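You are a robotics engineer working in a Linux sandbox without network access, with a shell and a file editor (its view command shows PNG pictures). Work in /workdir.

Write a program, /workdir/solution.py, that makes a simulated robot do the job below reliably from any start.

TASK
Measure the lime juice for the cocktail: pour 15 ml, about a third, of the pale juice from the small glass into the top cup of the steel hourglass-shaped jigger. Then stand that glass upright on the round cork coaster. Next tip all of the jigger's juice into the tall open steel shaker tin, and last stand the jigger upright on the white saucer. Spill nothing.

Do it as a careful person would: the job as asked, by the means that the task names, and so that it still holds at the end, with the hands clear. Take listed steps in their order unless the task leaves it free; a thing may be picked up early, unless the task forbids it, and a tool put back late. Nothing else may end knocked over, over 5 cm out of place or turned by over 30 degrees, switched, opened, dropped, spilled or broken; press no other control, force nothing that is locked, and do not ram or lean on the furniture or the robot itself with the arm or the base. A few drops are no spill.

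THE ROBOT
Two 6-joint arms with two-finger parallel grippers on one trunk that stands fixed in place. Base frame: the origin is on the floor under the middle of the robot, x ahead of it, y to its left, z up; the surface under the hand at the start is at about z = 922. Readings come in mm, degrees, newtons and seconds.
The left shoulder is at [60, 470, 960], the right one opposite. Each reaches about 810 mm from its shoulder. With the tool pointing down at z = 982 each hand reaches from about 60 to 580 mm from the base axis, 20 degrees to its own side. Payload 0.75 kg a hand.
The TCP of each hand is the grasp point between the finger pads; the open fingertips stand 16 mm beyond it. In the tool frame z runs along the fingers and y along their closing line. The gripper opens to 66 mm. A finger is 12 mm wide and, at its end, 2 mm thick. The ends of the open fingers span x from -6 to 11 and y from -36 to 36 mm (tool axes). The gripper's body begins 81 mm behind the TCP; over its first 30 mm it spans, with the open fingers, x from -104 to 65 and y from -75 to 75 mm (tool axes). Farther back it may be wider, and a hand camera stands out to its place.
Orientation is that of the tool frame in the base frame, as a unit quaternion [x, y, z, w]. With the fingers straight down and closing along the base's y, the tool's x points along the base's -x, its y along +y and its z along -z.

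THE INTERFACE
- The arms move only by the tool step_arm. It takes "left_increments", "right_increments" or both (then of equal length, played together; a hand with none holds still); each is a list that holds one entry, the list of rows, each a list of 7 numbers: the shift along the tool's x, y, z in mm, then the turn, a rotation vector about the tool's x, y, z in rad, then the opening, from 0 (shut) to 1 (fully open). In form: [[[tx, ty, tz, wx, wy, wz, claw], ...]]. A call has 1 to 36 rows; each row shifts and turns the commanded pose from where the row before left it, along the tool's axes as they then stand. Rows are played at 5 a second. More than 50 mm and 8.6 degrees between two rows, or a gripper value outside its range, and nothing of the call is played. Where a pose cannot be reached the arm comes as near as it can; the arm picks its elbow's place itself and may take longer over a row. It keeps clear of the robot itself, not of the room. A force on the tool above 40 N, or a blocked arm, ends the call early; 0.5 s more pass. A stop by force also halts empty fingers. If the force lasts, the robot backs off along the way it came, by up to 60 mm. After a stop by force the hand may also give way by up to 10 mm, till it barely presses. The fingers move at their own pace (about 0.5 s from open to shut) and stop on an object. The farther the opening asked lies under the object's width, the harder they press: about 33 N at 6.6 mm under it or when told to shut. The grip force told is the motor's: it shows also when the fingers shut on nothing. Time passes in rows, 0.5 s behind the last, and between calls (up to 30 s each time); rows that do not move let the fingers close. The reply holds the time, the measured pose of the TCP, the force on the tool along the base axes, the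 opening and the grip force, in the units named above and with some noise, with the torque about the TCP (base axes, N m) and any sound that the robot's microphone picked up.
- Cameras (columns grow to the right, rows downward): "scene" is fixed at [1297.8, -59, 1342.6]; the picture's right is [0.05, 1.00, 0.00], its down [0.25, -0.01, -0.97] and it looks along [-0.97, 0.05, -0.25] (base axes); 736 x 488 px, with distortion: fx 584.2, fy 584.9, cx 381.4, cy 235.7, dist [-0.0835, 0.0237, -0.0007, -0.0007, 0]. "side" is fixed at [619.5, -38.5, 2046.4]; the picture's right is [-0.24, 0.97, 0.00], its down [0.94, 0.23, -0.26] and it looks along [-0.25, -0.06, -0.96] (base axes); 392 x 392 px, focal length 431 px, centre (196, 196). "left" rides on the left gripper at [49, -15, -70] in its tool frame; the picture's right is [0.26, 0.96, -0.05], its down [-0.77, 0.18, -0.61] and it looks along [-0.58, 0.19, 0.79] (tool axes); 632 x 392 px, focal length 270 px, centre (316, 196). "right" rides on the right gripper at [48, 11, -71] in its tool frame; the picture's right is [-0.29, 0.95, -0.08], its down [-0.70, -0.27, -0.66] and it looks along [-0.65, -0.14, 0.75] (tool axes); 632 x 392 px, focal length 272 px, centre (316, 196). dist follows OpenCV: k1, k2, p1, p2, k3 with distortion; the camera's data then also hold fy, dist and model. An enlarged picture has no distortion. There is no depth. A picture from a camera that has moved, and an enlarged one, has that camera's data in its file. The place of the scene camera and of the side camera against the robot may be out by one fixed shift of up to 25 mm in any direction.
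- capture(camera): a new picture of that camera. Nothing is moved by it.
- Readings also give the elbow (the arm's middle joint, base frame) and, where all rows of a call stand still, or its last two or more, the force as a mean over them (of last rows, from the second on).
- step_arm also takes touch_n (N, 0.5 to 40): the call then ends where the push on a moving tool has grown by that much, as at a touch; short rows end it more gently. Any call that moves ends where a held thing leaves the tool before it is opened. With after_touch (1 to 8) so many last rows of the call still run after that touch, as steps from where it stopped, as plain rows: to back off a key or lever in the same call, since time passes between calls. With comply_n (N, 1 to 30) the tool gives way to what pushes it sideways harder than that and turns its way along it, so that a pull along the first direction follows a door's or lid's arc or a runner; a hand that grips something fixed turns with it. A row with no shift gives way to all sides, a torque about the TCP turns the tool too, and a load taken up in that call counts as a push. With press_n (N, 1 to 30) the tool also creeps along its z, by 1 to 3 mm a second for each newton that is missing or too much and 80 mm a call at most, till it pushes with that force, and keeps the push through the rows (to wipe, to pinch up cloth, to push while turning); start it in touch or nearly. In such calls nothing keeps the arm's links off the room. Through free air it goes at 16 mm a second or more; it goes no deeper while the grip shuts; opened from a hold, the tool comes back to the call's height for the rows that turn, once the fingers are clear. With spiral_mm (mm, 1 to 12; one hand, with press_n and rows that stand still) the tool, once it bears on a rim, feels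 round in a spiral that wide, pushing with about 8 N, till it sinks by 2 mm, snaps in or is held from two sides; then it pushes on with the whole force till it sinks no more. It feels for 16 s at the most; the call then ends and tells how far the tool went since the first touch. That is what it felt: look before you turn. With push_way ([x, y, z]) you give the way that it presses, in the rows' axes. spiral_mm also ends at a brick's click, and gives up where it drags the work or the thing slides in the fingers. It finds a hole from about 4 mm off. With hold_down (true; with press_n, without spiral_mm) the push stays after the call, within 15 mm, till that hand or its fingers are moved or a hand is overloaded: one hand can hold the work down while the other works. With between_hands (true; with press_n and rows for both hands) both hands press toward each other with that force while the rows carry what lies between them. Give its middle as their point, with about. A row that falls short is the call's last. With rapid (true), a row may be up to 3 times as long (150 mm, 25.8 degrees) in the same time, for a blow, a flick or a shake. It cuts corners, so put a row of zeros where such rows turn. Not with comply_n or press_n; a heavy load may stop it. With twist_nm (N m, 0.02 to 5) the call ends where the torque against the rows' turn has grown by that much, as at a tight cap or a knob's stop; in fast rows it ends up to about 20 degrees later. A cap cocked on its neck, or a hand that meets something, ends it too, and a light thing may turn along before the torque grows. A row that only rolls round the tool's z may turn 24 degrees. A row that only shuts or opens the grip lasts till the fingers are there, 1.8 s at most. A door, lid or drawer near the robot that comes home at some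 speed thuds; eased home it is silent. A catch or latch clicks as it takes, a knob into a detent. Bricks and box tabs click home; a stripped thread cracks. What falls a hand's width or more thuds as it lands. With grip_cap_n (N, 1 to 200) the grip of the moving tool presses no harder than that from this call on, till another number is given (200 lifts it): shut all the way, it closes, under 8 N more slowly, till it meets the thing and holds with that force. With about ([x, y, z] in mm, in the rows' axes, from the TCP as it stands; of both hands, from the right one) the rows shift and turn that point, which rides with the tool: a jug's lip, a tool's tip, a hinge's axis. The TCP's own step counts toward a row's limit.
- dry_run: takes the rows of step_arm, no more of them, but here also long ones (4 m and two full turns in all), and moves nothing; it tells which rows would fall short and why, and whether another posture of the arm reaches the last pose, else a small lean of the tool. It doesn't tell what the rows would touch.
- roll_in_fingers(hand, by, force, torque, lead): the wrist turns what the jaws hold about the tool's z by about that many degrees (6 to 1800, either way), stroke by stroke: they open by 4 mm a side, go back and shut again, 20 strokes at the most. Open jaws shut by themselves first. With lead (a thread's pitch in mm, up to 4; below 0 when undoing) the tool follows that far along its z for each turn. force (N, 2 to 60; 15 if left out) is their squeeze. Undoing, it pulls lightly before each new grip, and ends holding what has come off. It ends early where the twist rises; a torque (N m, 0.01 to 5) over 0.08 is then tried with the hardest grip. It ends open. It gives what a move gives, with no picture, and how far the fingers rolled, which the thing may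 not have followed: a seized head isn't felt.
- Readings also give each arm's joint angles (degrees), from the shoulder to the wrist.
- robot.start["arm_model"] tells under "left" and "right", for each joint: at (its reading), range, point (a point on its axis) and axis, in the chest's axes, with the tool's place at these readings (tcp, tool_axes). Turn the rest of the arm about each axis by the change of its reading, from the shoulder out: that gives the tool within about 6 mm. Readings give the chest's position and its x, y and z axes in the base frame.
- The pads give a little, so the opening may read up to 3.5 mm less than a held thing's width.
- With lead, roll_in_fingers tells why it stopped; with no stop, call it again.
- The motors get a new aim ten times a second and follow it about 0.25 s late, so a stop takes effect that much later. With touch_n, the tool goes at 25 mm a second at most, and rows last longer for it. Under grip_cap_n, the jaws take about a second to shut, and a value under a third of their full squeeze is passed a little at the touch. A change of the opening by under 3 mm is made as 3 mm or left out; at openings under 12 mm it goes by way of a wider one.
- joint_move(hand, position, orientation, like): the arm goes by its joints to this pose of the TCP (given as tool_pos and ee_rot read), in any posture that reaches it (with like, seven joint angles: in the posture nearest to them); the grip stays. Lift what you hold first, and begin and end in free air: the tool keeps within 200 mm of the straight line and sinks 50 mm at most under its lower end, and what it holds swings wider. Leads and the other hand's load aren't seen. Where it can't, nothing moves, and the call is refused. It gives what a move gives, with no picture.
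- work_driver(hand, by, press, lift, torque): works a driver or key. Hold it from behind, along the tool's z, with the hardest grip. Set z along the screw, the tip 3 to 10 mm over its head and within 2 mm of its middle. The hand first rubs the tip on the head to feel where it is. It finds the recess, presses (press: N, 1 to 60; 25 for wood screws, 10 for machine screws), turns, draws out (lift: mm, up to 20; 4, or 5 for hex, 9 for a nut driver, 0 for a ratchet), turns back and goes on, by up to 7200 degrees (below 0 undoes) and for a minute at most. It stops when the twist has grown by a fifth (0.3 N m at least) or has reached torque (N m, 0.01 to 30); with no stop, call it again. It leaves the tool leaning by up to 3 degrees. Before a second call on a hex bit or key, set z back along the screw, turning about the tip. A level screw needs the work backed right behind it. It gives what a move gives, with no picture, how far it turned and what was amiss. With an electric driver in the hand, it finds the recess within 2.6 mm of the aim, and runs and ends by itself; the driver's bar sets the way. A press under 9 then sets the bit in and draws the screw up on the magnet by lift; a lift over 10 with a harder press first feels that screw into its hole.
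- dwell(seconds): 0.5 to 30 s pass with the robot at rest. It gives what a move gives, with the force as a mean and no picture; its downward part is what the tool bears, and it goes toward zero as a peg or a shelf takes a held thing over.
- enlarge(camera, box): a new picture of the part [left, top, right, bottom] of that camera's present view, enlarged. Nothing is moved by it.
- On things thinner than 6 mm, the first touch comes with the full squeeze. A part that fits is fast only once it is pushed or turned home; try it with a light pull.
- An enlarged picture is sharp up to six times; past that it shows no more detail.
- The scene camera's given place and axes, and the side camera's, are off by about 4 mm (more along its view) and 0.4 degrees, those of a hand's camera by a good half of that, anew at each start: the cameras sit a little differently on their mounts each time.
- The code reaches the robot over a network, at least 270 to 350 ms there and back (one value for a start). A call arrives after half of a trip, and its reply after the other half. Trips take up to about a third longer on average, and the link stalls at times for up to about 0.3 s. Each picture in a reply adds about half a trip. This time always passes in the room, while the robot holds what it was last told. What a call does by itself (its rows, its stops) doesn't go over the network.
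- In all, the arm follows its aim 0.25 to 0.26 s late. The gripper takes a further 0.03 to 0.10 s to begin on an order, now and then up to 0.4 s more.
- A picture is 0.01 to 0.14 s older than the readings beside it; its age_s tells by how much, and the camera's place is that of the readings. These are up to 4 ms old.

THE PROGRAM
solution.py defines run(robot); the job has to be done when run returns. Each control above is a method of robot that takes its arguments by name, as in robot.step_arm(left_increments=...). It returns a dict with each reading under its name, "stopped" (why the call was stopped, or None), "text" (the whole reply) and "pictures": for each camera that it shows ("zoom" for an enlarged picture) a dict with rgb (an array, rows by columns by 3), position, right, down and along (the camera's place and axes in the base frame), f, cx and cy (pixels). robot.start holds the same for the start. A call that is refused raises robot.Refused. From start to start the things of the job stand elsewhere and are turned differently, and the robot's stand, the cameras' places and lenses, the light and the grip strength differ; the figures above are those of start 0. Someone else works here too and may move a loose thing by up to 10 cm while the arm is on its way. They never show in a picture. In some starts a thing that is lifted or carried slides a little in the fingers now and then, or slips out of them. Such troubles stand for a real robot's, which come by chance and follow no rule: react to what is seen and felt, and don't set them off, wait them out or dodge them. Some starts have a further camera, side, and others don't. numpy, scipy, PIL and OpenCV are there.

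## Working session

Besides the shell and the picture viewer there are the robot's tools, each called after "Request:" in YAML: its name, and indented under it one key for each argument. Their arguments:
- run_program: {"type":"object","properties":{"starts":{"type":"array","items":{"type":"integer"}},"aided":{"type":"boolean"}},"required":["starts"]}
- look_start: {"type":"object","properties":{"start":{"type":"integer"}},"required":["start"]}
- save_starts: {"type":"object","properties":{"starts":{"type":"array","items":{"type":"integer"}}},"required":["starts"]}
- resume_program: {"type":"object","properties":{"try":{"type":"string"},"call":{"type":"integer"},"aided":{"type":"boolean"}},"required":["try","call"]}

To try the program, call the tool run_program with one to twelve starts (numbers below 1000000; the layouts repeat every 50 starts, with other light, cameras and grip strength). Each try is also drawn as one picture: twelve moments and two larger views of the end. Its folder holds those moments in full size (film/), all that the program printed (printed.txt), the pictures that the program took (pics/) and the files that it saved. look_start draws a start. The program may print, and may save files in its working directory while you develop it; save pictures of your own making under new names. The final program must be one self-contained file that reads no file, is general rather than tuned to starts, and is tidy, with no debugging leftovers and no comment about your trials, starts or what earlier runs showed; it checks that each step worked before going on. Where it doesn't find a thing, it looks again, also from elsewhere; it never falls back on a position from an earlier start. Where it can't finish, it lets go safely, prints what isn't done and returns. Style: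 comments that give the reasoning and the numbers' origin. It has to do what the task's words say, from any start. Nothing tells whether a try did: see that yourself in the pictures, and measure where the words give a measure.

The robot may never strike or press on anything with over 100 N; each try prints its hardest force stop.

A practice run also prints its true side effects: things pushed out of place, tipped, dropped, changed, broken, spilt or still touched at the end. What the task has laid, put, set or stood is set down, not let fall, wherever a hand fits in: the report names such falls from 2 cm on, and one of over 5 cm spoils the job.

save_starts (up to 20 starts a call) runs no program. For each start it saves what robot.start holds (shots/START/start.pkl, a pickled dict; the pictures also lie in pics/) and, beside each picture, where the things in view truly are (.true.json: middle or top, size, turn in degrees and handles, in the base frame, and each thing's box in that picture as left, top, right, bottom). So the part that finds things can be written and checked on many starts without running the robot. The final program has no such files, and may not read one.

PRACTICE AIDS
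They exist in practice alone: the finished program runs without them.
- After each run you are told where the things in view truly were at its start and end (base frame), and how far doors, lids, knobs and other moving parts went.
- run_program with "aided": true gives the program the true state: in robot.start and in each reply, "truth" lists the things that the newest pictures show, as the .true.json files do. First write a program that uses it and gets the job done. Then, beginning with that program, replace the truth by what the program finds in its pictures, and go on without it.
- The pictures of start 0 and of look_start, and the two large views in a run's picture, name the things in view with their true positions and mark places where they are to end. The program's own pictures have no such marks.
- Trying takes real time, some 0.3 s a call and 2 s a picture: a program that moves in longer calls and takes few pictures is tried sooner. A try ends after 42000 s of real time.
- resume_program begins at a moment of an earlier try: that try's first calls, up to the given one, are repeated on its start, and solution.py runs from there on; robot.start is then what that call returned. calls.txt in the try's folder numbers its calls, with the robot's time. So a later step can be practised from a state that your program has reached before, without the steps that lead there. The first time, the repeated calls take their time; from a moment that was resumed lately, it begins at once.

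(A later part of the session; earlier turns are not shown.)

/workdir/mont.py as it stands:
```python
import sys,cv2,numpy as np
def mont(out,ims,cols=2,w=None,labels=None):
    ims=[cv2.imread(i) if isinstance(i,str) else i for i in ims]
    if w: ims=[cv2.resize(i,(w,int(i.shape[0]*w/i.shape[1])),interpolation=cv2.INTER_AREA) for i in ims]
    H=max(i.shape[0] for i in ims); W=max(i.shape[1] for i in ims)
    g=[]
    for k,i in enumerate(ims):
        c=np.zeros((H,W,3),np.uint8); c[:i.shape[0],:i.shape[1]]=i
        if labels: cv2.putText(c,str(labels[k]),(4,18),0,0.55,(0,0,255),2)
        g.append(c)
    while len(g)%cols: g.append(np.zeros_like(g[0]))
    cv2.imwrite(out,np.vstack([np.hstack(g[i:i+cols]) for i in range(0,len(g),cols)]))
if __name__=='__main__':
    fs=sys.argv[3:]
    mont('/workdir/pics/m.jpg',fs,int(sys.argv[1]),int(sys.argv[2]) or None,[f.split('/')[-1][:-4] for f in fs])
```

```bash
cd /workdir && cat parts/40_plan.py parts/42_juice.py
```

```text
# ---------------------------------------------------------------------------------------------
# Planning
# ---------------------------------------------------------------------------------------------

# How a vessel may be held: the fingers' pitch below level, the height, and its width there. The
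# glass is taken just over its belly, the jigger at its waist or, to reach past things, by its cup.
Hold = namedtuple("Hold", "pitch height width")
HOLDS = {"glass": [Hold(pitch, 42, 58) for pitch in (22, 26, 30, 35, 42, 50, 60, 70, 80, 90, 105)],
         "jigger": [Hold(pitch, 74, 17) for pitch in (10, 16, 22, 28, 34, 40)]
         + [Hold(pitch, 104, 35) for pitch in (10, 20, 28, 35, 42, 50)]}
# A vessel waits poised at a tilt that spills nothing, and is tipped as far as its last tilt by a
# roll of the wrist alone. At the aim tilt it runs hardest; its lip is then inset from the near rim
# of what it fills and at a height over it.
Pour = namedtuple("Pour", "poised aim last insets heights")
STAND_OFF = 85  # the open hand looks at a vessel from this far back before it closes in
SEAT = 6  # the coaster's top and the saucer's well lie this high
REST = np.array([0.0, -30, 80, 0, 110, 0])  # drawn up, behind the counter's edge
IMPOSSIBLE = 1e4  # a strain above this is beyond some limit
RELAY = 5  # the strain that is worth setting a vessel down and taking it anew
Leg = namedtuple("Leg", "arm hold pours foot")


def strain(value, limit, easy):
    """0 where the value is easy, rising without bound toward its limit."""
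    return 1 / np.clip((value - limit) / (easy - limit), 1e-9, 1) - 1


def upright(places):
    """Frames from rows of x, y, z and heading."""
    return Frame(places[..., :3], about(Z, places[..., 3]))


def raised(frame, mm):
    return Frame(frame.p + mm * Z, frame.R)


def backed(tool, mm, slope=0):
    """The tool drawn back, so many degrees more steeply than along its own axis."""
    return Frame(tool(-mm * about(Y, slope)[..., 2]), tool.R)


def lifted(tool):
    """High enough to clear the saucer's rim, and a little nearer, to spare the arm's reach."""
    return backed(raised(tool, 25), 18)


def grip_of(hold):
    """The vessel's frame in tool axes."""
    return Frame(hold.height * Z, about(Y, 90 + hold.pitch)).inverse()


def pour_of(vessel):
    """How the vessel is poured. Of its insets and heights the first is the best."""
    if vessel.kind == "jigger":  # in one brisk stream, which lands some 30 mm ahead of the lip
        return Pour(18, 65, 104, (32, 26), (40, 50, 60, 72))
    # The glass's thin stream lands about 4 mm ahead, in a mouth of 44 mm.
    brim = brim_tilt(vessel, volume_in(vessel))
    return Pour(brim - 8, brim + 5, brim + 9, (21,), (17, 20, 23, 26, 30))


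def roll_for(tool, grip, tilt):
    """How far the tool must roll for the held vessel to have that tilt, to the same side."""
    axis, up = grip.R[:, 2], tool.R[..., 2, :]
    now = wrapped(bearing(axis) - bearing(up))
    cosine = ((np.cos(np.radians(tilt)) - axis[2] * up[..., 2])
              / np.maximum(length(axis[:2]) * length(up[..., :2]), 1e-9))
    return np.sign(now) * np.degrees(np.arccos(np.clip(cosine, -1, 1))) - now


class Planner:
    """Rates and chooses the moves of one arm: as it is, or as if it had a vessel in some hold."""

    def __init__(self, counter, arm, vessel=None, hold=None):
        self.arm, self.z, self.vessel = arm, counter.z, vessel or arm.load
        self.grip, self.width = (grip_of(hold), hold.width) if hold else (arm.grip, arm.width)
        self.things = [thing for thing in counter.things if thing is not self.vessel]
        self.known = np.array([thing.p[:2] for thing in counter.things if thing.kind in OF_THE_JOB])
        other = counter.other(arm)
        self.other = list(zip(*other.balls(other.joints, other.width)))[1::2]

    def strain(self, q, loaded, target=None):
        """How hard each posture is. The hand and its load may come close to the target."""
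        span = (UPPER_ARM + FOREARM) * np.cos(np.radians(q[..., 2] - CRANK) / 2)
        total = (strain(abs(q[..., 0]), 130, 110) + strain(q[..., 1], 68, 60)
                 + strain(q[..., 1], -80, -60) + strain(q[..., 2], 165, 150)
                 + strain(span, 603, 570)  # a stretched arm sags and can't correct
                 + strain(q[..., 4], 10, 24) + strain(q[..., 4], 122, 112)  # nor a straight wrist
                 + strain(abs(q[..., 3]), 170, 150) + strain(abs(q[..., 5]), 171, 160))
        possible = total < IMPOSSIBLE
        total[possible] += self.closeness(q[possible], loaded, target)
        return total

    def closeness(self, q, loaded, target):
        centres, radii = self.arm.balls(q, self.width if loaded else FULL_OPENING)
        # The target is looked at from close by, so it needs less room than the usual 40 mm.
        room = np.where(np.arange(len(radii)) < FINGER_BALLS, 6, 25)
        if loaded:
            shape = self.vessel.shape
            z = np.linspace(18, shape.height - 18, 5)
            held = links(self.arm.shoulder, q[:, None])[2] @ self.grip
            centres = np.concatenate([centres, held(z[:, None] * Z)], 1)
            radii, room = np.r_[radii, np.interp(z, shape.z, shape.r)], np.r_[room, [6] * 5]
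        heights = centres[..., 2] - radii - self.z
        # Away from the job's things the counter holds others, up to 170 mm tall, that aren't sought.
        hand = centres[:, :HAND_BALLS]
        away = length(hand[:, ::3, None, :2] - self.known).min(2).repeat(3, 1)
        heights[:, :HAND_BALLS] -= np.clip(np.minimum(away - 170, hand[..., 0] - 200), 0, 175)
        gaps = np.ones(len(q))
        for thing in self.things:
            distances = (thing.distance(centres) - radii) / (room if thing is target else 40)
            gaps = np.minimum(gaps, distances.min(1))
        for centre, radius in self.other:
            distances = length(centres[:, ::2] - centre) - radii[::2] - radius
            gaps = np.minimum(gaps, distances.min(1) / 40 - 1)
        return strain(heights.min(1), 6, 28) + 1.5 * strain(gaps, 0.12, 1)

    def rate(self, paths, loaded, target=None):
        """The strain of each joint path: its worst, and no joint may jump."""
        jumps = abs(np.diff(paths, axis=-2)).max((-1, -2))
        return self.strain(paths, loaded, target).max(-1) + strain(jumps, 60, 35)

    def holding(self, frames):
        """The joint angles that put the vessel at these frames."""
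        return self.arm.solve(frames @ self.grip.inverse())

    def best_stand(self, foot, base=None):
        """The least strain of taking or leaving the vessel there, and its heading and slope."""
        ways = grid(np.arange(-180, 180, 4), (0, -25, 25, 50))
        heading, slope = ways.T
        tools = Frame(foot, about(Z, heading)) @ self.grip.inverse()
        steps = [backed(tools, mm, slope) for mm in np.linspace(STAND_OFF, 0, 4)]
        places = np.stack([step.p for step in steps + [raised(tools, 12), lifted(tools)]], 1)
        paths = self.arm.solve(Frame(places, tools.R[:, None]))
        # From a steep slope the hand's camera sees less of the vessel.
        strains = (self.rate(paths, False, base) + abs(paths[:, -1, 3:]).sum(1) / 1000
                   + (slope / 45) ** 2)
        return strains.min(), *ways[strains.argmin()]

    def pour_paths(self, target, ways):
        """Joint paths from upright beside the target to poised (the 5th point) and on to the end.

        A way is the heading of the stream, the vessel's spin about its axis, inset and height.
        """
        vessel, pour = self.vessel, pour_of(self.vessel)
        heading, spin, inset, height = ways.T[..., None]
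        ahead = about(Z, heading)[..., 0]
        lip = Frame(target.axis_point(1) + height[..., None] * Z
                    + (inset[..., None] - target.size * target.shape.r[-1]) * ahead,
                    about(Z, heading) @ about(Y, pour.aim))
        to_foot = -vessel.size * np.array([vessel.shape.r[-1], 0, vessel.shape.height])
        aimed = lip @ Frame(to_foot, about(Z, spin)) @ self.grip.inverse()
        tilts = np.r_[[pour.poised] * 4, np.linspace(pour.poised, pour.last, 6)]
        axes = aimed.R @ about(Z, roll_for(aimed, self.grip, tilts))
        axis = axes @ self.grip.R[:, 2]
        righting = unit(np.cross(axis, Z)) * np.arccos(np.clip(axis[..., 2:], -1, 1))
        shares = np.r_[np.linspace(1, 0, 5), [0] * 5][:, None]
        paths = self.arm.solve(Frame(aimed.p + shares * (10 * Z - 35 * ahead),
                                     turned(shares * righting) @ axes))
        swerves = wrapped(bearing(axis[:, -1]) - bearing(axis[:, 6]))
        return paths, np.where(abs(np.degrees(length(righting)) - tilts).max(1) < 1, swerves, 180)

    def best_pour(self, target):
        """The least strain of tipping the vessel into the target, and the way to do it."""
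        pour = pour_of(self.vessel)
        spins = np.outer((1, -1), np.arange(40, 101, 10)).ravel()
        ways = grid(np.arange(-180, 180, 10), spins, pour.insets, pour.heights)
        paths, swerves = self.pour_paths(target, ways)
        # A stream that swerves or falls far may miss a narrow mouth, and it must miss the fingers.
        worse = ways[:, 3] - pour.heights[0] + pour.insets[0] - ways[:, 2]
        strains = (swerves ** 2 + 120 * worse) / target.shape.radius ** 2
        shape, fingers = self.vessel.shape, hand_balls(self.width, 0)[:FINGER_BALLS]
        lips = self.grip(about(Z, -ways[:, 1:2]) @ (shape.r[-1], 0, shape.height))
        strains += strain((length(lips - fingers[:, :3]) - fingers[:, 3]).min(1), 3, 26)
        strains[strains > 8] = np.inf
        strains[strains <= 8] += self.rate(paths[strains <= 8], True, target)
        return strains.min(), ways[strains.argmin()]

    def route(self, start, goal, posture, low, high):
        """An easy joint path between two points of any space that posture turns into joints.

        It leads through points that are scattered from low to high around the straight way.
        """
        random, loaded = np.random.default_rng(0), self.vessel is not None
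        found = []
        for count in (80, 300, 900):
            nodes = start + random.random((count, 1)) * (goal - start)
            nodes += random.uniform(low, high, nodes.shape) * random.random((count, 1)) ** 0.5
            nodes = np.vstack([start, goal, nodes[self.strain(posture(nodes), loaded) < 6]])
            spans = length((nodes[:, None] - nodes) / np.subtract(high, low))
            linked = spans <= np.sort(spans)[:, :12].max(1)
            linked[:2] = True
            a, b = np.nonzero(np.triu(linked | linked.T, 1))
            paths = posture(np.linspace(nodes[a], nodes[b], 18, axis=1))
            strains = (self.strain(paths[:, 1:], loaded).mean(1)
                       + strain(abs(np.diff(paths, axis=1)).max((1, 2)), 50, 25))
            costs = np.zeros_like(spans)
            costs[a, b] = np.where(strains < IMPOSSIBLE, 0.1 + spans[a, b] * (1 + 3 * strains), 0)
            total, towards = dijkstra(costs, False, 1, True)
            if np.isfinite(total[0]):
                stops = [0]
                while stops[-1] != 1:
                    stops.append(towards[stops[-1]])
                path = posture(np.vstack([np.linspace(nodes[i], nodes[j], 50)
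                                          for i, j in zip(stops, stops[1:])]))
                strains = self.strain(path[2:], loaded)
                found.append((strains.max(), path))
                if strains.max() < 1 + strains[[0, -1]].max():
                    break
        worst, path = min(found, key=lambda pair: pair[0], default=(np.inf, None))
        LOG("route", self.arm.side, count, worst)  #D
        if worst > IMPOSSIBLE:
            raise NoRoom(f"the {self.arm.side} arm has no free way")
        return path

    def viewpoints(self, point, distances, elevations, blockers=()):
        """Postures in which the hand camera looks at the point, the easiest first.

        blockers: centres and radii of balls that it has to see past, besides the things.
        """
        distance, elevation, heading, roll = grid(distances, elevations, np.arange(-180, 180, 15),
                                                  np.arange(-180, 180, 30)).T
        sight = about(Z, heading) @ about(Y, 90 + elevation) @ about(Z, roll)
        # The fingers fill the picture's lower part, so it looks 12 degrees over its own axis.
        cameras = Frame(point - distance[:, None] * sight[..., 2], sight @ about(X, -12))
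        q = self.arm.solve(cameras @ self.arm.mount.inverse())
        strains = self.strain(q, False) + distance / 150 + abs(elevation - elevations[0]) / 30
        strains += abs(q - self.arm.joints).sum(1) / 1000
        q, strains, eyes = (v[strains < IMPOSSIBLE] for v in (q, strains, cameras.p))
        if not len(q):
            raise Trouble(f"the {self.arm.side} hand finds no place to look from")
        line = np.linspace(point, eyes, 16, axis=1)[:, 2:]
        gaps = [thing.distance(line) for thing in self.things if thing.distance(point) > 40]
        gaps += [length(line - centre) - radius for centre, radius in zip(*blockers)]
        return q[np.argsort(strains + np.minimum(strain(np.min(gaps, (0, 2)), 0, 25), 10))]


def free_spots(counter, vessel):
    """Free places for the vessel. They lie between things, so there is counter under them."""
    feet = np.array([(*thing.p[:2], counter.z) for thing in counter.standing
                     if thing.kind in OF_THE_JOB + ("shaker lid", "liqueur bottle")])
    spots = []
    for spot in np.linspace(feet[:, None], feet, 7).reshape(-1, 3):
        if (all(length(spot - thing.p) > thing.shape.radius + vessel.shape.radius + 15
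                for thing in counter.standing if thing is not vessel)
                and all(length(spot - other) > 35 for other in spots)):
            spots.append(spot)
    return spots


def next_leg(counter, vessel, target, base):
    """The first leg of the easiest way to pour into the target, if any, and end on the base.

    Where no one hold serves for all of it, the vessel is set down on the counter in between.
    """
    holders = [(arm, hold) for arm in counter.arms.values() for hold in HOLDS[vessel.kind]]
    planners = [Planner(counter, arm, vessel, hold) for arm, hold in holders]
    firm = np.array([hold.height < 100 for _, hold in holders])  # a full cup can't be held so
    pours = np.array([planner.best_pour(target)[0] if target and is_firm else np.inf
                      for planner, is_firm in zip(planners, firm)])
    ends = [vessel.p, base.p + SEAT * Z]
    for feet in (ends, ends + free_spots(counter, vessel)):
        stands = np.array([[planner.best_stand(foot, base)[0] for foot in feet]
                           for planner in planners]) + ~firm[:, None]
        plain = stands[:, :, None] + stands[:, None]  # by holder, from foot and to foot
        main = plain + pours[:, None, None] if target else plain
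        extra = (plain.min(0) + RELAY) * (1 - np.eye(len(feet)))
        totals = extra[0, :, None] + main.min(0) + extra[:, 1]
        if totals.min() < RELAY:
            break
    if totals.min() > IMPOSSIBLE:
        raise Trouble(f"no arm has room to handle the {vessel.kind}")
    i, j = np.unravel_index(totals.argmin(), totals.shape)
    k, foot = (plain[:, 0, i].argmin(), feet[i]) if i else (main[:, 0, j].argmin(), feet[j])
    LOG("leg", vessel.kind, totals.min(), (int(i), int(j)), holders[k][0].side, holders[k][1], "take", stands[k, 0], "pour", pours[k], "put", stands[k, i or j], foot)  #D
    return Leg(*holders[k], pours=bool(target) and not i, foot=None if foot is ends[1] else foot)
# ---------------------------------------------------------------------------------------------
# The juice
# ---------------------------------------------------------------------------------------------

MEASURE = 15.0
SHORTFALL = 1.2  # less than this is not topped up: it is about what one spurt brings
FLOW = 3.0  # ml a second
ML_PER_DEGREE = 2.7  # what the glass gives for each degree of tilt, by brim_tilt
# The heights of the lines engraved in the jigger's top cup and of its brim, and what they hold.
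JIGGER_LINES = np.array([(77, 0), (93.2, 5), (98.1, 7.5), (107.7, 15), (114.9, 22.5), (121, 30)]).T


def read_glass(views, glass, things):
    """Set the standing glass's level to the height at which a ring lies best on edges."""
    levels, found = np.arange(10, 45, 0.2), []
    for glass.level in levels:
        found.append(evidence(views, glass, things)[0])
    glass.level = levels[np.argmax(found)]
    LOG("glass level", glass.level, "ml", volume_in(glass), "peak", max(found) - np.median(found), "size", glass.size * 100)  #D


def slices_of(glass):
    """Heights and radii of thin slices of the glass's hollow, and the ml in each per mm²."""
    z = np.linspace(*HOLLOWS["glass"][0, [0, -1]], 400)
    return z, np.interp(z, *HOLLOWS["glass"]), (z[1] - z[0]) * glass.size ** 3 / 1000


def volume_in(glass):
    z, r, scale = slices_of(glass)
    return np.interp(glass.level, z, np.cumsum(np.pi * r ** 2) * scale)


def brim_tilt(glass, volume):
    """The tilt at which that much juice just reaches the glass's lip."""
    z, r, scale = slices_of(glass)
    tilts = np.arange(89, 20, -1)
    # The level plane through the lip cuts each slice at this share of its radius.
    cut = np.clip((r[-1] - (z[-1] - z) / np.tan(np.radians(tilts))[:, None]) / r, -1, 1)
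    held = (r ** 2 * (np.arccos(cut) - cut * np.sqrt(1 - cut ** 2))).sum(1) * scale
    return np.interp(volume, held, tilts)


def dose_tilts(glass, wanted):
    """The tilts, one for each row, that pour the wanted ml in a thin, even stream.

    As over a round weir, the flow grows with the square of what stands above the lip: it was
    measured as 0.032 ml a second per ml². A thicker stream clings to the glass and runs down it.
    """
    rows = max(3, round(5 * wanted / FLOW))
    above = np.sqrt(5 * wanted / (rows + 1) / 0.032)  # tipping in and out adds a row's worth
    steady = brim_tilt(glass, volume_in(glass) - above - np.linspace(0, wanted, rows))
    return np.r_[steady[0] - (9, 7.5, 6, 4.5, 3.3, 2.2, 1.1), steady, steady[-1] - (1.5, 3, 5, 7)]


def read_jigger(views, jigger, things, expected):
    """The ml in the jigger, by where steel meets yellow on its far wall.

    Mirrored things make such edges too, so it is sought only near what is expected. Where none
    shows there, as under 8 ml in the cup's shade, the expected amount is taken.
    """
    z, best = np.arange(82, 121, 0.2), (0.08, expected)
    volumes = np.interp(z[5:-5], *JIGGER_LINES) * jigger.size ** 3
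    for view in views:
        eye = jigger.local(view.camera.p) / jigger.size
        across = about(Z, bearing(-eye) + np.arange(-60, 61, 2))[:, :, 0]
        wall = np.interp(z, *HOLLOWS["jigger"])[:, None, None] * across + z[:, None, None] * Z
        at_rim = wall + (eye - wall) * (jigger.shape.height - wall[..., 2:]) / (eye - wall)[..., 2:]
        points = jigger(wall * jigger.size)
        pixels = view.project(points)
        seen = (length(at_rim[..., :2]) < 20.8) & (view.read(view.shown, pixels) > 0)
        for thing in things:
            if thing is not jigger:
                seen &= ~thing.hides(points.reshape(-1, 3), view.camera.p, 2).reshape(seen.shape)
        yellow = yellowness(view.read(view.rgb, pixels))
        # Compare the colours 1 mm under and over each height.
        steps = np.array([np.median(step[ok]) if ok.sum() > 12 else 0 for step, ok
                          in zip(yellow[:-10] - yellow[10:], seen[:-10] & seen[10:])])
        steps = np.convolve(steps, np.ones(9) / 9, "same") * (abs(volumes - expected + 1) < 4)
        LOG("  jigger step", steps.max(), volumes[steps.argmax()], "seen from", z[seen.sum(1) > 12][:1])  #D
        best = max(best, (steps.max(), volumes[steps.argmax()]))
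    return best[1]
```

```bash
cd /workdir && cat parts/45_counter.py parts/60_job.py
```

```text
# ---------------------------------------------------------------------------------------------
# Keeping track of the counter
# ---------------------------------------------------------------------------------------------

# From these postures the left hand, high above all bottles, overlooks the counter.
OVERVIEWS = np.array([(-22, 0, 46, 0, 85, -165), (-40, 10, 36, 0, 75, -165),
                      (-58, 10, 36, 0, 80, -165)], float)
FIXED_CAMERA = Doubt(15, 0.4, 2.5)  # as told: up to 25 mm and about 0.4 degrees
# Corners of a finger, outward from its pad, with some room for the camera's mounting.
FINGER = np.array([(x, y, z) for z, xs, ys in [(18, (-6, 11), (-1, 5)), (-52, (-30, 30), (4, 29))]
                   for x in xs for y in ys], float)


def in_fingers(load, tool):
    """The freedoms of a held thing: the pads let it swing about their closing line only."""
    return (shifts_of([load], 0.5) + turns_of([load], 0.2, tool.p)
            + turns_of([load], 1, tool.p, [tool.R[:, 1]]))


class Counter:
    """What is known of the things on the counter, and the cameras that tell it."""

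    def __init__(self, robot):
        self.robot, self.pictures = robot, robot.start["pictures"]
        self.arms = {side: Arm(robot, side) for side in ("left", "right")}
        self.fixed = {name: stated_camera(self.pictures[name])
                      for name in ("side", "scene") if name in self.pictures}
        self.things, self.z = [], COUNTER_Z
        for side, arm in self.arms.items():
            # The open fingers in its picture tell where the camera truly sits on the hand.
            fit([View(self.pictures[side], arm.mount)], [OpenFingers()],
                shifts_of([arm.mount], 2.5), reaches=(8, 6, 4, 3, 2))

    def __getitem__(self, kind):
        return next(thing for thing in self.things if thing.kind == kind)

    @property
    def standing(self):
        held = [arm.load for arm in self.arms.values()]
        return [thing for thing in self.things if thing not in held]

    def other(self, arm):
        return self.arms["right" if arm.side == "left" else "left"]

    def view(self, name, subjects=(), tiles=1):
        """A new view, enlarged on the subjects, each a middle and a radius; None if out of sight.

        With tiles it is joined from that many enlargements each way, for more detail.
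        """
        arm, stated = self.arms.get(name), self.pictures[name]
        camera = arm.tool @ arm.mount if arm else self.fixed[name]
        low, high = np.zeros(2), np.array(stated["rgb"].shape[1::-1])
        if subjects:
            local = camera.local(np.array([middle for middle, _ in subjects]))
            scale = stated["f"] / np.maximum(local[:, 2:], 1)
            pixels = local[:, :2] * scale + (stated["cx"], stated["cy"])
            radii = scale * [[radius] for _, radius in subjects]
            low, high = np.clip([(pixels - radii).min(0), (pixels + radii).max(0)], low, high)
        if min(high - low) < 16:
            return None
        corners = low + grid(range(tiles), range(tiles)) * (high - low) / tiles
        boxes = np.clip([corners - 3, corners + (high - low) / tiles + 3], low, high)
        parts = [self.robot.enlarge(camera=name, box=box)["pictures"]["zoom"]
                 for box in np.hstack(boxes).astype(int).tolist()]
        view = View(joined(parts), camera)
        for some in self.arms.values():
            if some is arm:
                finger = FINGER + Y * arm.width / 2
                view.mask(hulls=[arm.tool(finger * (1, side, 1)) for side in (1, -1)])
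            else:
                view.mask(balls=np.column_stack(some.balls(some.joints, some.width)))
        return view

    def doubt(self, arm):
        """A hand camera swings about the wrist: by up to 6 degrees till the arm is calibrated."""
        wrist = arm.mount.local(-HAND * Z)
        return Doubt(4, 0.8, 0, wrist) if arm.sightings else Doubt(15, 4, 8, wrist)

    def calibrate(self, arm, readings, view):
        depths = [view.camera.local(thing.axis_point(0.5))[2] for thing in self.standing
                  if (matched_share([view], thing, self.things) or 0) > 0.25]
        if depths:
            arm.calibrate(readings, view.camera, min(depths))

    def survey(self):
        """Find all things and the counter's height, and bring the cameras into line."""
        arm, readings = self.arms["left"], {}
        arm.follow([REST], TRAVELLING)
        self.other(arm).follow([REST], TRAVELLING)
        doubts = {self.view(name, tiles=3 if name == "side" else 2): FIXED_CAMERA
                  for name in self.fixed}
        for posture in OVERVIEWS:
            arm.follow(np.linspace(arm.joints, posture, 20), TRAVELLING)
            view = self.view(arm.side)
            doubts[view], readings[view] = self.doubt(arm), arm.readings
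        for v in doubts: SHOW("raw", v, [], readings=readings.get(v))  #D
        self.things = find_layout(doubts)
        self.z = self.things[0].p[2]
        read_glass(list(doubts), self["glass"], self.things)
        for view in readings:
            self.calibrate(arm, readings[view], view)
        for t in self.things: LOG(t.kind, t.p, t.size, matched_share(list(doubts), t, self.things))  #D
        for v in doubts: SHOW("survey", v, self.things)  #D

    def track(self, views, thing):
        """Seek a thing that doesn't show where it was. True if it clearly stands elsewhere."""
        views = coarse(views, thing)
        others = [other for other in self.things if other is not thing]
        if (matched_share(views, thing, others) or 1) > 0.27:
            return False
        steps = np.arange(-120, 121, 60)  # it may have been moved by 100 mm
        places, found = evidence_map(views, thing.kind, thing.p[2],
                                     thing.p[:2] + grid(steps, steps), others)
        for other in self.standing:
            if other is not thing and abs(other.p[2] - thing.p[2]) < SEAT / 2:
                found[overlaps(thing.kind, places, other)] = -np.inf
        moved = found.max() > 30 + 2 * max(evidence(views, thing, others, blur=1.2)[0], 0)
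        LOG("  track", thing.kind, matched_share(views, thing, others), "found", found.max(), places[found.argmax()] - thing.p, "MOVED" if moved else "")  #D
        if moved:
            thing.p = places[found.argmax()]
        return moved

    def track_load(self, arm, views):
        """Follow the load if the views, the first its hand's, show that it has slid or swung."""
        load, tool = arm.load, views[0].camera @ arm.mount.inverse()
        slides = grid(np.arange(-20, 21, 2), [0], np.arange(-14, 15, 2)) @ tool.R.T
        swings = np.arange(-24, 25, 3)

        def moved(slide, swing):
            trial = copy(load)
            trial.move(slide, np.radians(swing) * tool.R[:, 1], tool.p)
            return trial

        costs = 0.7 * length(slides) + 1.5 * abs(swings)[:, None]  # a small move is likelier
        found = [evidence(coarse(views, load), moved(ORIGIN, swing), self.standing, slides, 1.2)
                 for swing in swings] - costs
        picks = [np.unravel_index(k, costs.shape)
                 for k in (costs.argmin(), *np.argsort(-found, None)[:6])]
        trials = [moved(slides[j], swings[i]) for i, j in picks]
        for trial in trials:
            fit(views, [trial], in_fingers(trial, tool), self.standing, (2, 1.5, 1, 0.7))
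        gains = [evidence(views, trial, self.standing)[0] + found[pick]
                 for trial, pick in zip(trials, picks)]
        slid = max(gains) > gains[0] + 25
        k = np.argmax(gains); LOG("  load", len(views), swings[picks[k][0]], slides[picks[k][1]] @ tool.R, max(gains) - gains[0], "SLID" if slid else "")  #D
        if slid:
            load.place(trials[np.argmax(gains)])
            arm.grip = tool.inverse() @ load
        return slid

    def align(self, arm, view, others):
        """Shift a hand's camera to where it best sees the things and the others see its load."""
        view.camera.place(arm.tool @ arm.mount)
        if not arm.sightings:
            return self.doubt(arm).align(view, self.standing)
        arm.carry_along()
        shifts = grid(*[np.arange(-18, 19, 3)] * 3)
        found = sum(evidence(coarse([view], thing), thing, self.things, -shifts, 1.2)
                    for thing in self.standing) - 0.15 * length(shifts) ** 2
        if arm.load and others:
            found += evidence(coarse(others, arm.load), arm.load, self.things, shifts, 1.2)
        freedoms = self.doubt(arm).freedoms(view.camera, arm.load)
        Freedom(freedoms[0].frames, shifts[found.argmax()]).apply(1)
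        fit([view] + others, self.things, freedoms, self.things, (8, 5, 3))

    def look(self, arms=(), subject=None, close=False):
        """Bring all up to date by these hands' cameras and the fixed ones, and give the views."""
        framed = [subject] if close else self.things
        around = [(thing.axis_point(0.7), 140) for thing in framed]
        hands = {arm: self.view(arm.side) for arm in arms}
        views = [self.view(name, around) for name in self.fixed]
        views = [view for view in views if view] + list(hands.values())
        for _ in range(2):
            changes = []
            for arm, view in hands.items():
                others = [other for other in views if other is not view]
                self.align(arm, view, others)
                if arm.load:
                    changes.append(self.track_load(arm, [view] + others))
            changes += [self.track(views, thing) for thing in self.standing if thing in framed]
            if not any(changes):
                break
        freedoms = [f for thing in self.standing if thing in framed
                    for f in shifts_of([thing], 2, (X, Y))]
        for arm, view in hands.items():
            freedoms += self.doubt(arm).freedoms(view.camera, arm.load)
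            if arm.load:
                freedoms += in_fingers(arm.load, arm.tool)
        fit(views, self.things, freedoms, self.things)
        for arm, view in hands.items():
            was = arm.tool  #D
            arm.calibrate(arm.readings, view.camera, length((arm.load or subject).p - view.camera.p))
            LOG("look", arm.side, subject.kind, "tool", arm.tool.p - was.p, np.degrees(rotation_vector(arm.tool.R @ was.R.T)), "shares", np.array([matched_share([v.coarse(subject.p)], subject, self.things) or -1 for v in views]))  #D
            if arm.load:
                arm.grip = arm.mount @ view.camera.inverse() @ arm.load
                arm.carry_along()
                LOG("  grip", arm.grip.inverse().p, np.degrees(np.arcsin(arm.grip.R[1:, 2])), "tilt", arm.load.tilt, np.array([matched_share([v.coarse(arm.load.p)], arm.load, self.things) or -1 for v in views]))  #D
        TRUTH(self, [SHOW("look", v, self.things) for v in views][0])  #D
        return views

    def shows(self, views, thing):
        """Whether the views show the thing where it is thought to be."""
        return evidence(coarse(views, thing), thing, self.things)[0] > 10
# ---------------------------------------------------------------------------------------------
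# The job
# ---------------------------------------------------------------------------------------------

ATTEMPTS = 8  # at each of the two vessels


class Job:
    def __init__(self, robot):
        self.robot, self.counter = robot, Counter(robot)
        self.poured, self.emptied = 0.0, False  # the ml in the jigger; whether they're in the tin
        self.tilt_error = 0.0  # by how much the glass has proved steeper than it was seen to be
        self.full = None  # the ml in the glass before the first pour
        self.reaching = None  # the arm whose open fingers are round a vessel, and its slope out

    def travel(self, arm, q):
        """Take an empty hand to a posture, round whatever is in the way."""
        if abs(q - arm.joints).max() > 3:
            path = Planner(self.counter, arm).route(arm.joints, q, lambda joints: joints,
                                                    (-40, -40, -40, -60, -40, -60),
                                                    (40, 10, 30, 60, 40, 60))
            arm.follow(path, TRAVELLING)

    def carry(self, arm, frame):
        """Take the held vessel to a frame, upright all the way."""
        planner, heading = Planner(self.counter, arm), bearing(arm.load.R[:, 0])
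        goal = np.r_[frame.p, heading + wrapped(bearing(frame.R[:, 0]) - heading)]
        arm.follow(planner.route(np.r_[arm.load.p, heading], goal,
                                 lambda places: planner.holding(upright(places)),
                                 (-150, -150, 0, -50), (150, 150, 250, 50)), CARRYING)

    def look_over(self, arm, thing, choice=0):
        """Look down at a thing from a safe height; a later choice is another place."""
        postures = Planner(self.counter, arm).viewpoints(thing.axis_point(0.5), (300, 380, 480),
                                                         (55, 45, 65, 35))
        self.travel(arm, postures[min(8 * choice, len(postures) - 1)])
        self.counter.look([arm], thing)
        self.travel(arm, REST)

    def confirm(self, arms, thing, within, close=False):
        """Make sure that the thing is in sight and within so many mm of where it was."""
        was = thing.p
        views = self.counter.look(arms, thing, close)
        if not self.counter.shows(views, thing):
            raise Trouble(f"the {thing.kind} is not to be seen", thing)
        if length(thing.p - was) > within:
            raise Trouble(f"the {thing.kind} is not where it was")
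        return views

    def take(self, arm, vessel, hold):
        """Close in on the vessel by sight, grip it and lift it."""
        planner = Planner(self.counter, arm, vessel, hold)
        strain, heading, slope = planner.best_stand(vessel.p)
        if strain > IMPOSSIBLE:
            raise Trouble(f"the {arm.side} hand has no room at the {vessel.kind}")

        def short_by(mm):
            return backed(Frame(vessel.p, about(Z, heading)) @ planner.grip.inverse(), mm, slope)

        self.travel(arm, arm.solve(short_by(STAND_OFF)))
        self.confirm([arm], vessel, 15)
        # The open fingers clear the glass by 4 mm a side, so look again just short of it.
        self.reaching = arm, slope
        arm.line(short_by(48), within=2.5)
        views = self.confirm([arm], vessel, 10)
        if vessel.level:
            read_glass(views, vessel, self.counter.things)
        arm.line(short_by(40), within=2.5)
        arm.line(short_by(0), within=1.5)
        arm.set_opening(hold.width + 3)  # a short last stroke doesn't jolt it
        arm.set_opening(0)
        LOG("width", arm.width, hold.width * vessel.size, "slope", slope)  #D
        if abs(arm.width - hold.width * vessel.size) > 5:
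            raise Trouble(f"the fingers have missed the {vessel.kind}")
        arm.load, arm.grip, self.reaching = vessel, planner.grip, None
        arm.line(lifted(arm.tool), within=8)
        self.confirm([arm], vessel, 30)

    def put(self, arm, base=None, foot=None):
        """Stand the held vessel on the base, or else on the counter with its foot there."""
        vessel = arm.load

        def seat():
            return base.p + SEAT * Z if base else foot

        strain, heading, slope = Planner(self.counter, arm).best_stand(seat(), base)
        LOG("put", strain, heading, slope)  #D
        if strain > IMPOSSIBLE:
            raise NoRoom(f"the {arm.side} hand has no room to set the {vessel.kind} down")

        def seated():
            return Frame(seat(), about(Z, heading)) @ arm.grip.inverse()

        self.carry(arm, lifted(seated()) @ arm.grip)
        for height, within in ((12, 15), (6, 10)):
            self.confirm([arm], base or vessel, within)
            arm.line(raised(seated(), height), within=2)
        arm.lower()
        LOG("lowered", vessel.p - seat(), vessel.tilt); TRUTH(self.counter)  #D
        if abs(vessel.p[2] - seat()[2]) > 7:
            raise Trouble(f"the {vessel.kind} has not come to rest at the right height")
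        vessel.place(Frame((*vessel.p[:2], seat()[2])))
        arm.load, self.reaching = None, (arm, slope)
        self.withdraw()
        self.confirm([arm], vessel, 15)

    def put_aside(self, arm):
        """Stand the held vessel wherever on the counter that is easiest."""
        planner = Planner(self.counter, arm)
        self.put(arm, foot=min(free_spots(self.counter, arm.load),
                               key=lambda spot: planner.best_stand(spot)[0]))

    def withdraw(self):
        """Open the fingers that are round a vessel and draw them back."""
        if self.reaching:
            (arm, slope), self.reaching = self.reaching, None
            arm.set_opening(FULL_OPENING)
            arm.line(backed(raised(arm.tool, 4), STAND_OFF, slope))

    def post_watcher(self, arm, target, path):
        """Bring the other hand's camera to where it sees the target's mouth past the arm's path."""
        watcher = self.counter.other(arm)
        planner = Planner(self.counter, watcher)
        centres, radii = arm.balls(path[[0, 4, -1]], arm.width)
        planner.other += list(zip(centres[1:].reshape(-1, 3), np.tile(radii, 2)))[1::2]
        load = (links(arm.shoulder, path[0])[2] @ arm.grip)(np.outer((20, 55), Z))
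        blockers = np.vstack([centres[0], load]), np.r_[radii, 30, 30]
        self.travel(watcher, planner.viewpoints(target.axis_point(0.95), (180, 230, 290, 360, 450),
                                                (45, 35, 55, 65, 28), blockers)[0])
        return watcher

    def bring_to(self, arm, target):
        """Carry the held vessel to the target's side. Gives the pour's path, ever up to date."""
        strain, way = Planner(self.counter, arm).best_pour(target)
        LOG("pour", strain, way)  #D
        if strain > IMPOSSIBLE:
            raise NoRoom(f"the {arm.side} hand has no room over the {target.kind}")

        def path():
            return Planner(self.counter, arm).pour_paths(target, way[None])[0][0]

        self.carry(arm, raised(links(arm.shoulder, path()[0])[2] @ arm.grip, 10))
        return path

    @contextmanager
    def poised(self, arms, target, path):
        """Poise the lip of the first arm's vessel over the target by sight; right it afterward."""
        arm = arms[0]
        try:
            arm.follow(path()[:5], CREEPING)
            for _ in range(4):
                arm.settle(path()[4], 1.5)
                self.confirm(arms, target, 10, close=True)
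                off = arm.tool.p - links(arm.shoulder, path()[4])[2].p
                LOG("poised off", off)  #D
                if length(off) < target.shape.radius / 9:
                    break
            CHECKPOINT(self.counter, arm.load.kind + ("2" if arm.load.level and self.poured else ""))  #D
            if STOP_AT == arm.load.kind: import os; os._exit(0)  #D
            yield
        finally:
            arm.follow(path()[4::-1], CARRYING)

    def tip(self, arm, tilts):
        """Roll the held vessel through these tilts, one for each row."""
        arm.roll(arm.joints[5] + roll_for(arm.tool, arm.grip, np.asarray(tilts)))

    def measure(self, arm, jigger):
        """Pour most of the measure, read the jigger, and top it up: too much can't be undone."""
        glass, path = arm.load, self.bring_to(arm, jigger)
        arms = [arm, self.post_watcher(arm, jigger, path())]
        self.read(arms, jigger)
        for _ in range(4):
            if self.poured > MEASURE - SHORTFALL:
                return
            aim = MEASURE if self.poured else MEASURE - 2.5
            with self.poised(arms, jigger, path):
                tilts = dose_tilts(glass, aim - self.poured) - self.tilt_error
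                LOG("dose", aim - self.poured, "from", glass.tilt, tilts[[0, 7, -5]])  #D
                self.tip(arm, tilts)
                SHOW("flow", self.counter.view("scene", [(jigger.axis_point(1.05), 55)]), self.counter.things); TRUTH(self.counter)  #D
            self.read(arms, jigger)
            self.tilt_error += (self.poured - aim) / ML_PER_DEGREE
            SHOW("wet", self.counter.view(arms[1].side, [(jigger.axis_point(.3), 110)]), [])  #D
        raise Trouble("the jigger doesn't fill")

    def read(self, arms, jigger):
        """See what the upright glass has lost, and from close views what the jigger holds."""
        counter, glass = self.counter, arms[0].load
        self.robot.dwell(seconds=2)  # till the juice has stopped sloshing
        read_glass(self.confirm(arms, jigger, 15), glass, counter.things)
        if self.full is None:
            self.full = volume_in(glass)
            return
        views = [counter.view(name, [(jigger.axis_point(0.85), 45)])
                 for name in ("scene", arms[1].side)]
        views = [view for view in views if view]
        for view in views:
            view.camera = copy(view.camera)
            fit([view], [jigger], shifts_of([view.camera], 2), counter.things, (5, 3, 2, 1))
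            SHOW("read", view, counter.things)  #D
        self.poured = read_jigger(views, jigger, counter.things, self.full - volume_in(glass))
        LOG("POURED", self.poured, "glass lost", self.full - volume_in(glass))  #D

    def empty(self, arm, tin):
        """Tip the jigger past level: briskly, so that nothing creeps back along its side."""
        jigger, path = arm.load, self.bring_to(arm, tin)
        self.confirm([arm], tin, 15)
        with self.poised([arm], tin, path):
            self.tip(arm, np.linspace(jigger.tilt, pour_of(jigger).last, 8)[1:])
            self.robot.dwell(seconds=2)
            self.confirm([arm], jigger, 15, close=True)
            SHOW("empty", self.counter.view("scene", [(jigger.axis_point(.8), 70)]), self.counter.things)  #D
            self.emptied = jigger.tilt > 95
        if not self.emptied:
            raise Trouble("the jigger has not been tipped far enough")

    def recover(self, trouble, attempt):
        """Get the hands clear after a trouble, and look from elsewhere for what wasn't seen."""
        counter = self.counter
        for arm in counter.arms.values():
            if arm.load:
                arm.set_opening(0)
                if arm.width < 10:  # it has slipped out
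                    arm.load.place(Frame((*arm.load.axis_point(0.5)[:2], counter.z)))
                    arm.load, self.reaching = None, (arm, 0)
                elif arm.load.p[2] < counter.z + 25:
                    arm.line(lifted(arm.tool))
        self.withdraw()
        holding = [arm for arm in counter.arms.values() if arm.load]
        free = [arm for arm in counter.arms.values() if not arm.load]
        counter.look(holding)
        for arm in free:
            self.travel(arm, REST)
        if holding and isinstance(trouble, NoRoom):
            self.put_aside(holding[0])
        if getattr(trouble, "unseen", None):
            self.look_over(free[attempt % len(free)], trouble.unseen, attempt // 2)

    def stands_on(self, vessel, base):
        return vessel in self.counter.standing and length(vessel.p - base.p) < 20

    def serve(self, vessel, target, base):
        """Pour from the vessel into the target unless that is done, then stand it on the base."""
        counter, leg, trouble, attempt = self.counter, None, None, 0
        pour = self.measure if vessel.level else self.empty

        def due():
            return self.poured <= MEASURE - SHORTFALL if vessel.level else not self.emptied

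        while trouble or due() or not self.stands_on(vessel, base):
            try:
                if trouble:
                    self.recover(trouble, attempt)
                    trouble = None
                elif vessel in counter.standing:
                    for arm in counter.arms.values():
                        self.travel(arm, REST)
                    counter.look()
                    leg = next_leg(counter, vessel, target if due() else None, base)
                    self.take(leg.arm, vessel, leg.hold)
                elif leg.pours and due():
                    pour(leg.arm, target)
                else:
                    self.travel(counter.other(leg.arm), REST)
                    self.put(leg.arm, base if leg.foot is None else None, leg.foot)
            except (Trouble, self.robot.Refused) as error:
                trouble, attempt = error, attempt + 1
                LOG("TROUBLE", trouble)  #D
                if attempt == ATTEMPTS:
                    raise
                print(f"Trying again: {trouble}.")

    def work(self):
        counter = self.counter
        counter.survey()
        glass, jigger, tin, saucer, coaster = (counter[kind] for kind in OF_THE_JOB)
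        self.travel(counter.arms["left"], REST)
        self.look_over(counter.arms["right"], jigger)  # its reach can be planned once it has seen
        for _ in range(2):  # the second time only if something has been disturbed meanwhile
            self.serve(glass, jigger, coaster)
            self.serve(jigger, tin, saucer)
            for arm in counter.arms.values():
                self.travel(arm, REST)
            counter.look()

    def let_go(self):
        """Stand down what is still held and draw the hands back, as far as that can be done."""
        for arm in self.counter.arms.values():
            with suppress(Trouble, self.robot.Refused):
                self.withdraw()
                if arm.load:
                    self.put_aside(arm)
                self.travel(arm, REST)

    def undone(self):
        """The steps that are not done."""
        found = {thing.kind: thing for thing in self.counter.things}
        glass, jigger, _, saucer, coaster = map(found.get, OF_THE_JOB)
        steps = {f"measure 15 ml (the jigger got {self.poured:.0f})": abs(self.poured - MEASURE) < 3,
                 "stand the glass on the coaster": coaster and self.stands_on(glass, coaster),
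                 "tip the jigger into the tin": self.emptied,
                 "stand the jigger on the saucer": saucer and self.stands_on(jigger, saucer)}
        return [step for step, done in steps.items() if not done]


def run(robot):
    job = Job(robot)
    try:
        job.work()
    except (Trouble, robot.Refused) as trouble:
        print(f"Giving up: {trouble}.")
        job.let_go()
    undone = job.undone()
    print(f"Not done: {'; '.join(undone)}." if undone else f"Done, with {job.poured:.1f} ml.")
```

Request:
resume_program:
  try: "025_start53"
  call: 71

```text
start 53: the program ran to its end; ended at 207 s after 33 calls; force stops 0; side effects: lime glass is still touched; something was spilt; picture: runs/026_start53/film.png
truly, at the start (base frame, mm): lime juice glass middle [424.0, -60.0, 961.0], turned -9.0 degrees; jigger middle [523.0, 49.0, 986.0], turned -18.0 degrees; coaster top [439.0, 176.0, 931.0], turned 81.0 degrees; shaker tin middle [616.0, -202.0, 1008.0], turned -134.0 degrees; salt saucer top [654.0, 25.0, 932.0], turned 75.0 degrees; garnish board middle [395.0, 466.0, 949.0], turned 98.0 degrees; egg middle [446.0, 456.0, 961.0], turned -37.0 degrees; terracotta dish middle [519.0, 427.0, 961.0], turned 96.0 degrees; bottle cap middle [407.0, 295.0, 937.0], turned 73.0 degrees; lime wheel middle [498.0, 588.0, 943.0], turned 121.0 degrees; orange liqueur bottle middle [492.0, -274.0, 1034.0], turned 149.0 degrees; lime middle [425.0, 699.0, 949.0], turned 125.0 degrees; mezcal bottle middle [597.0, -358.0, 1100.0], turned 177.0 degrees; bottle pourer middle [597.0, -358.0, 1298.0], turned 177.0 degrees; cutting board middle [560.0, 500.0, 933.0], turned 97.0 degrees; martini glass middle [548.0, 277.0,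 1008.0], turned 90.0 degrees
truly, at the end (base frame, mm): lime juice glass middle [468.0, -15.0, 1087.0], turned 7.0 degrees; jigger middle [523.0, 49.0, 986.0], turned -18.0 degrees; coaster top [439.0, 176.0, 931.0], turned 81.0 degrees; shaker tin middle [616.0, -202.0, 1008.0], turned -134.0 degrees; salt saucer top [654.0, 25.0, 932.0], turned 75.0 degrees; orange liqueur bottle middle [492.0, -274.0, 1034.0], turned 149.0 degrees; saucer middle [654.0, 25.0, 935.0], turned 75.0 degrees; coaster middle [439.0, 176.0, 928.0], turned 81.0 degrees; shaker cap middle [659.0, 171.0, 1011.0], turned 123.0 degrees; mezcal bottle middle [597.0, -358.0, 1100.0], turned 177.0 degrees; bottle pourer middle [597.0, -358.0, 1298.0], turned 177.0 degrees; shaker strainer top middle [659.0, 169.0, 963.0], turned 125.0 degrees; martini glass middle [548.0, 277.0, 1008.0], turned 90.0 degrees; bottle cap middle [407.0, 295.0, 937.0], turned 73.0 degrees; martini glass middle [663.0, 313.0, 1008.0], turned -89.0 degrees
10.981043955448477 lost 14.102329022838894
```

```bash
cd /workdir && cat src/expr.py; cat runs/026_start53/log.txt | cut -c1-200; ls runs/026_start53; cat raw.py; cat runs/026_start53/calls.txt | tail -36 | cut -c1-140
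```

```text
def run(robot):
    c=RESTORE(robot,BLOB); job=Job.__new__(Job); job.robot,job.counter=robot,c; job.poured=0
    arm=[a for a in c.arms.values() if a.load][0]; arms=[arm,c.other(arm)]; g,J=c['glass'],c['jigger']
    way=np.array([50,-50,21,23],float); job.full=volume_in(g); b=brim_tilt(g,job.full)
    with job.poised(arms,J,lambda: Planner(c,arm).pour_paths(J,way[None])[0][0]):
        for part in [[-6,-4.5,-3,-2,-1],1,[0,1,2],3,[3,4],3,[5,6],2,[4,2,0,-3]]:
            if isinstance(part,int):
                for _ in range(part): SHOW('flow',c.view('scene',[(J.axis_point(1.0),50)]),c.things)
            else: job.tip(arm,b+np.array(part))
    job.read(arms,J); print(job.poured,'lost',job.full-volume_in(g))
    SHOW('wet',c.view(arms[1].side,[(J.axis_point(.3),110)]),[])
[1]   load 4 0 [0. 0. 0.] 0.00 
[2]   errors [ 0.8  0.1 -0.1 -2.3 -1.4  0.3 -4.5 -7.7  1.6] last misfit [ 0.1  0.1 -0.  -0.1 -0.1 -0.2]
[2] look left jigger tool [ 0.3 -0.2  0.2] [0.  0.1 0. ] shares [0.4 0.5 0.4 0.3]
[2]   grip [ 2.7 -1.3 34. ] [  1.  -32.4] tilt 51.15 [0.3 0.6 0.3 0.4]
[2]   errors [ -0.1  -0.   -0.1   1.4   2.1  -4.1  14.4 -15.4   0.1] last misfit [-0. -0.  0. -0. -0. -0.]
[2] look right jigger tool [ 0.1  0.4 -0.5] [ 0.  -0.  -0.1] shares [0.4 0.5 0.4 0.3]
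[2]    v001_look
[2] poised off [-0.1  0.1  1.6]
[2] CHECKPOINT glass 178.90
[4]   load 4 -3 [ 4. -0.  2.] 1.83 
[5]   errors [ 0.6  0.6 -1.  -2.2 -1.2  0.1 -4.6 -4.3 -0.5] last misfit [ 0.1  0.1  0.   0.2  0.1 -0.1]
[5] look left jigger tool [-0.2  0.6 -1. ] [-0.4 -0.1  0. ] shares [0.4 0.5 0.4 0.4]
[5]   grip [ 2.6 -0.4 34.2] [  1.3 -32.4] tilt 1.10 [0.5 0.3 0.2 0.3]
[5]   errors [ -0.1   0.1   0.    1.3   2.1  -4.2  14.5 -15.5   3.4] last misfit [-0.   0.  -0.   0.1 -0.  -0. ]
[5] look right jigger tool [ 0.3 -0.1  1.6] [-0.2  0.1  0.1] shares [0.4 0.5 0.4 0.4]
[5]    v014_look
[5] glass level 26.20 ml 45.52 peak 165.58 size 102.71
[6]   jigger step 0.07 16.93 seen from [109.]
[6]   jigger step 0.12 10.98 seen from [96.6]
[6] POURED 10.98 glass lost 14.10
calls.txt
ck_glass.pkl
film
film.png
log.txt
moves.txt
pics
printed.txt
solution.py
v001_look.jpg
v001_look.pkl
v002_look.jpg
v002_look.pkl
v003_look.jpg
v003_look.pkl
v004_look.jpg
v004_look.pkl
v005_flow.jpg
v005_flow.pkl
v006_flow.jpg
v006_flow.pkl
v007_flow.jpg
v007_flow.pkl
v008_flow.jpg
v008_flow.pkl
v009_flow.jpg
v009_flow.pkl
v010_flow.jpg
v010_flow.pkl
v011_flow.jpg
v011_flow.pkl
v012_flow.jpg
v012_flow.pkl
v013_flow.jpg
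v013_flow.pkl
v014_look.jpg
v014_look.pkl
v015_look.jpg
v015_look.pkl
v016_look.jpg
v016_look.pkl
v017_look.jpg
v017_look.pkl
v018_read.jpg
v018_read.pkl
v019_read.jpg
v019_read.pkl
v020_wet.jpg
v020_wet.pkl
"raw.py COLS WIDTH pkl...: montage without overlays"
import sys,pickle,cv2
from mont import mont
fs=sys.argv[3:]
mont('/workdir/pics/m.jpg',[cv2.imdecode(pickle.load(open(f,'rb'))['png'],1)[...,::-1].copy() for f in fs],int(sys.argv[1]),int(sys.argv[2]) or None,[f.split('/')[-1][:-4] for f in fs])
69 151.3 s enlarge
70 153.6 s capture
71 155.2 s dwell
72 161.3 s step_arm
73 167.5 s step_arm
74 169.4 s step_arm
75 171.3 s step_arm
76 173.2 s step_arm
77 173.6 s enlarge
78 174.2 s enlarge
79 174.8 s enlarge
80 175.5 s enlarge
81 178.9 s dwell
82 180.9 s step_arm
83 181.2 s enlarge
84 183.2 s step_arm
85 183.6 s enlarge
86 184.2 s enlarge
87 184.8 s enlarge
88 186.5 s step_arm
89 186.9 s enlarge
90 187.6 s enlarge
91 188.2 s enlarge
92 189.7 s step_arm
93 190.2 s enlarge
94 190.8 s enlarge
95 192.8 s step_arm
96 196.9 s step_arm
97 199.9 s dwell
98 200.3 s enlarge
99 200.8 s enlarge
100 201.4 s enlarge
101 201.9 s enlarge
102 204.7 s enlarge
103 205.3 s enlarge
104 206.2 s enlarge
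```

```bash
cd /workdir && python3 raw.py 4 450 runs/026_start53/v*_flow.pkl runs/026_start53/v*_read.pkl runs/026_start53/v*_wet.pkl
```

```text
(no output)
```

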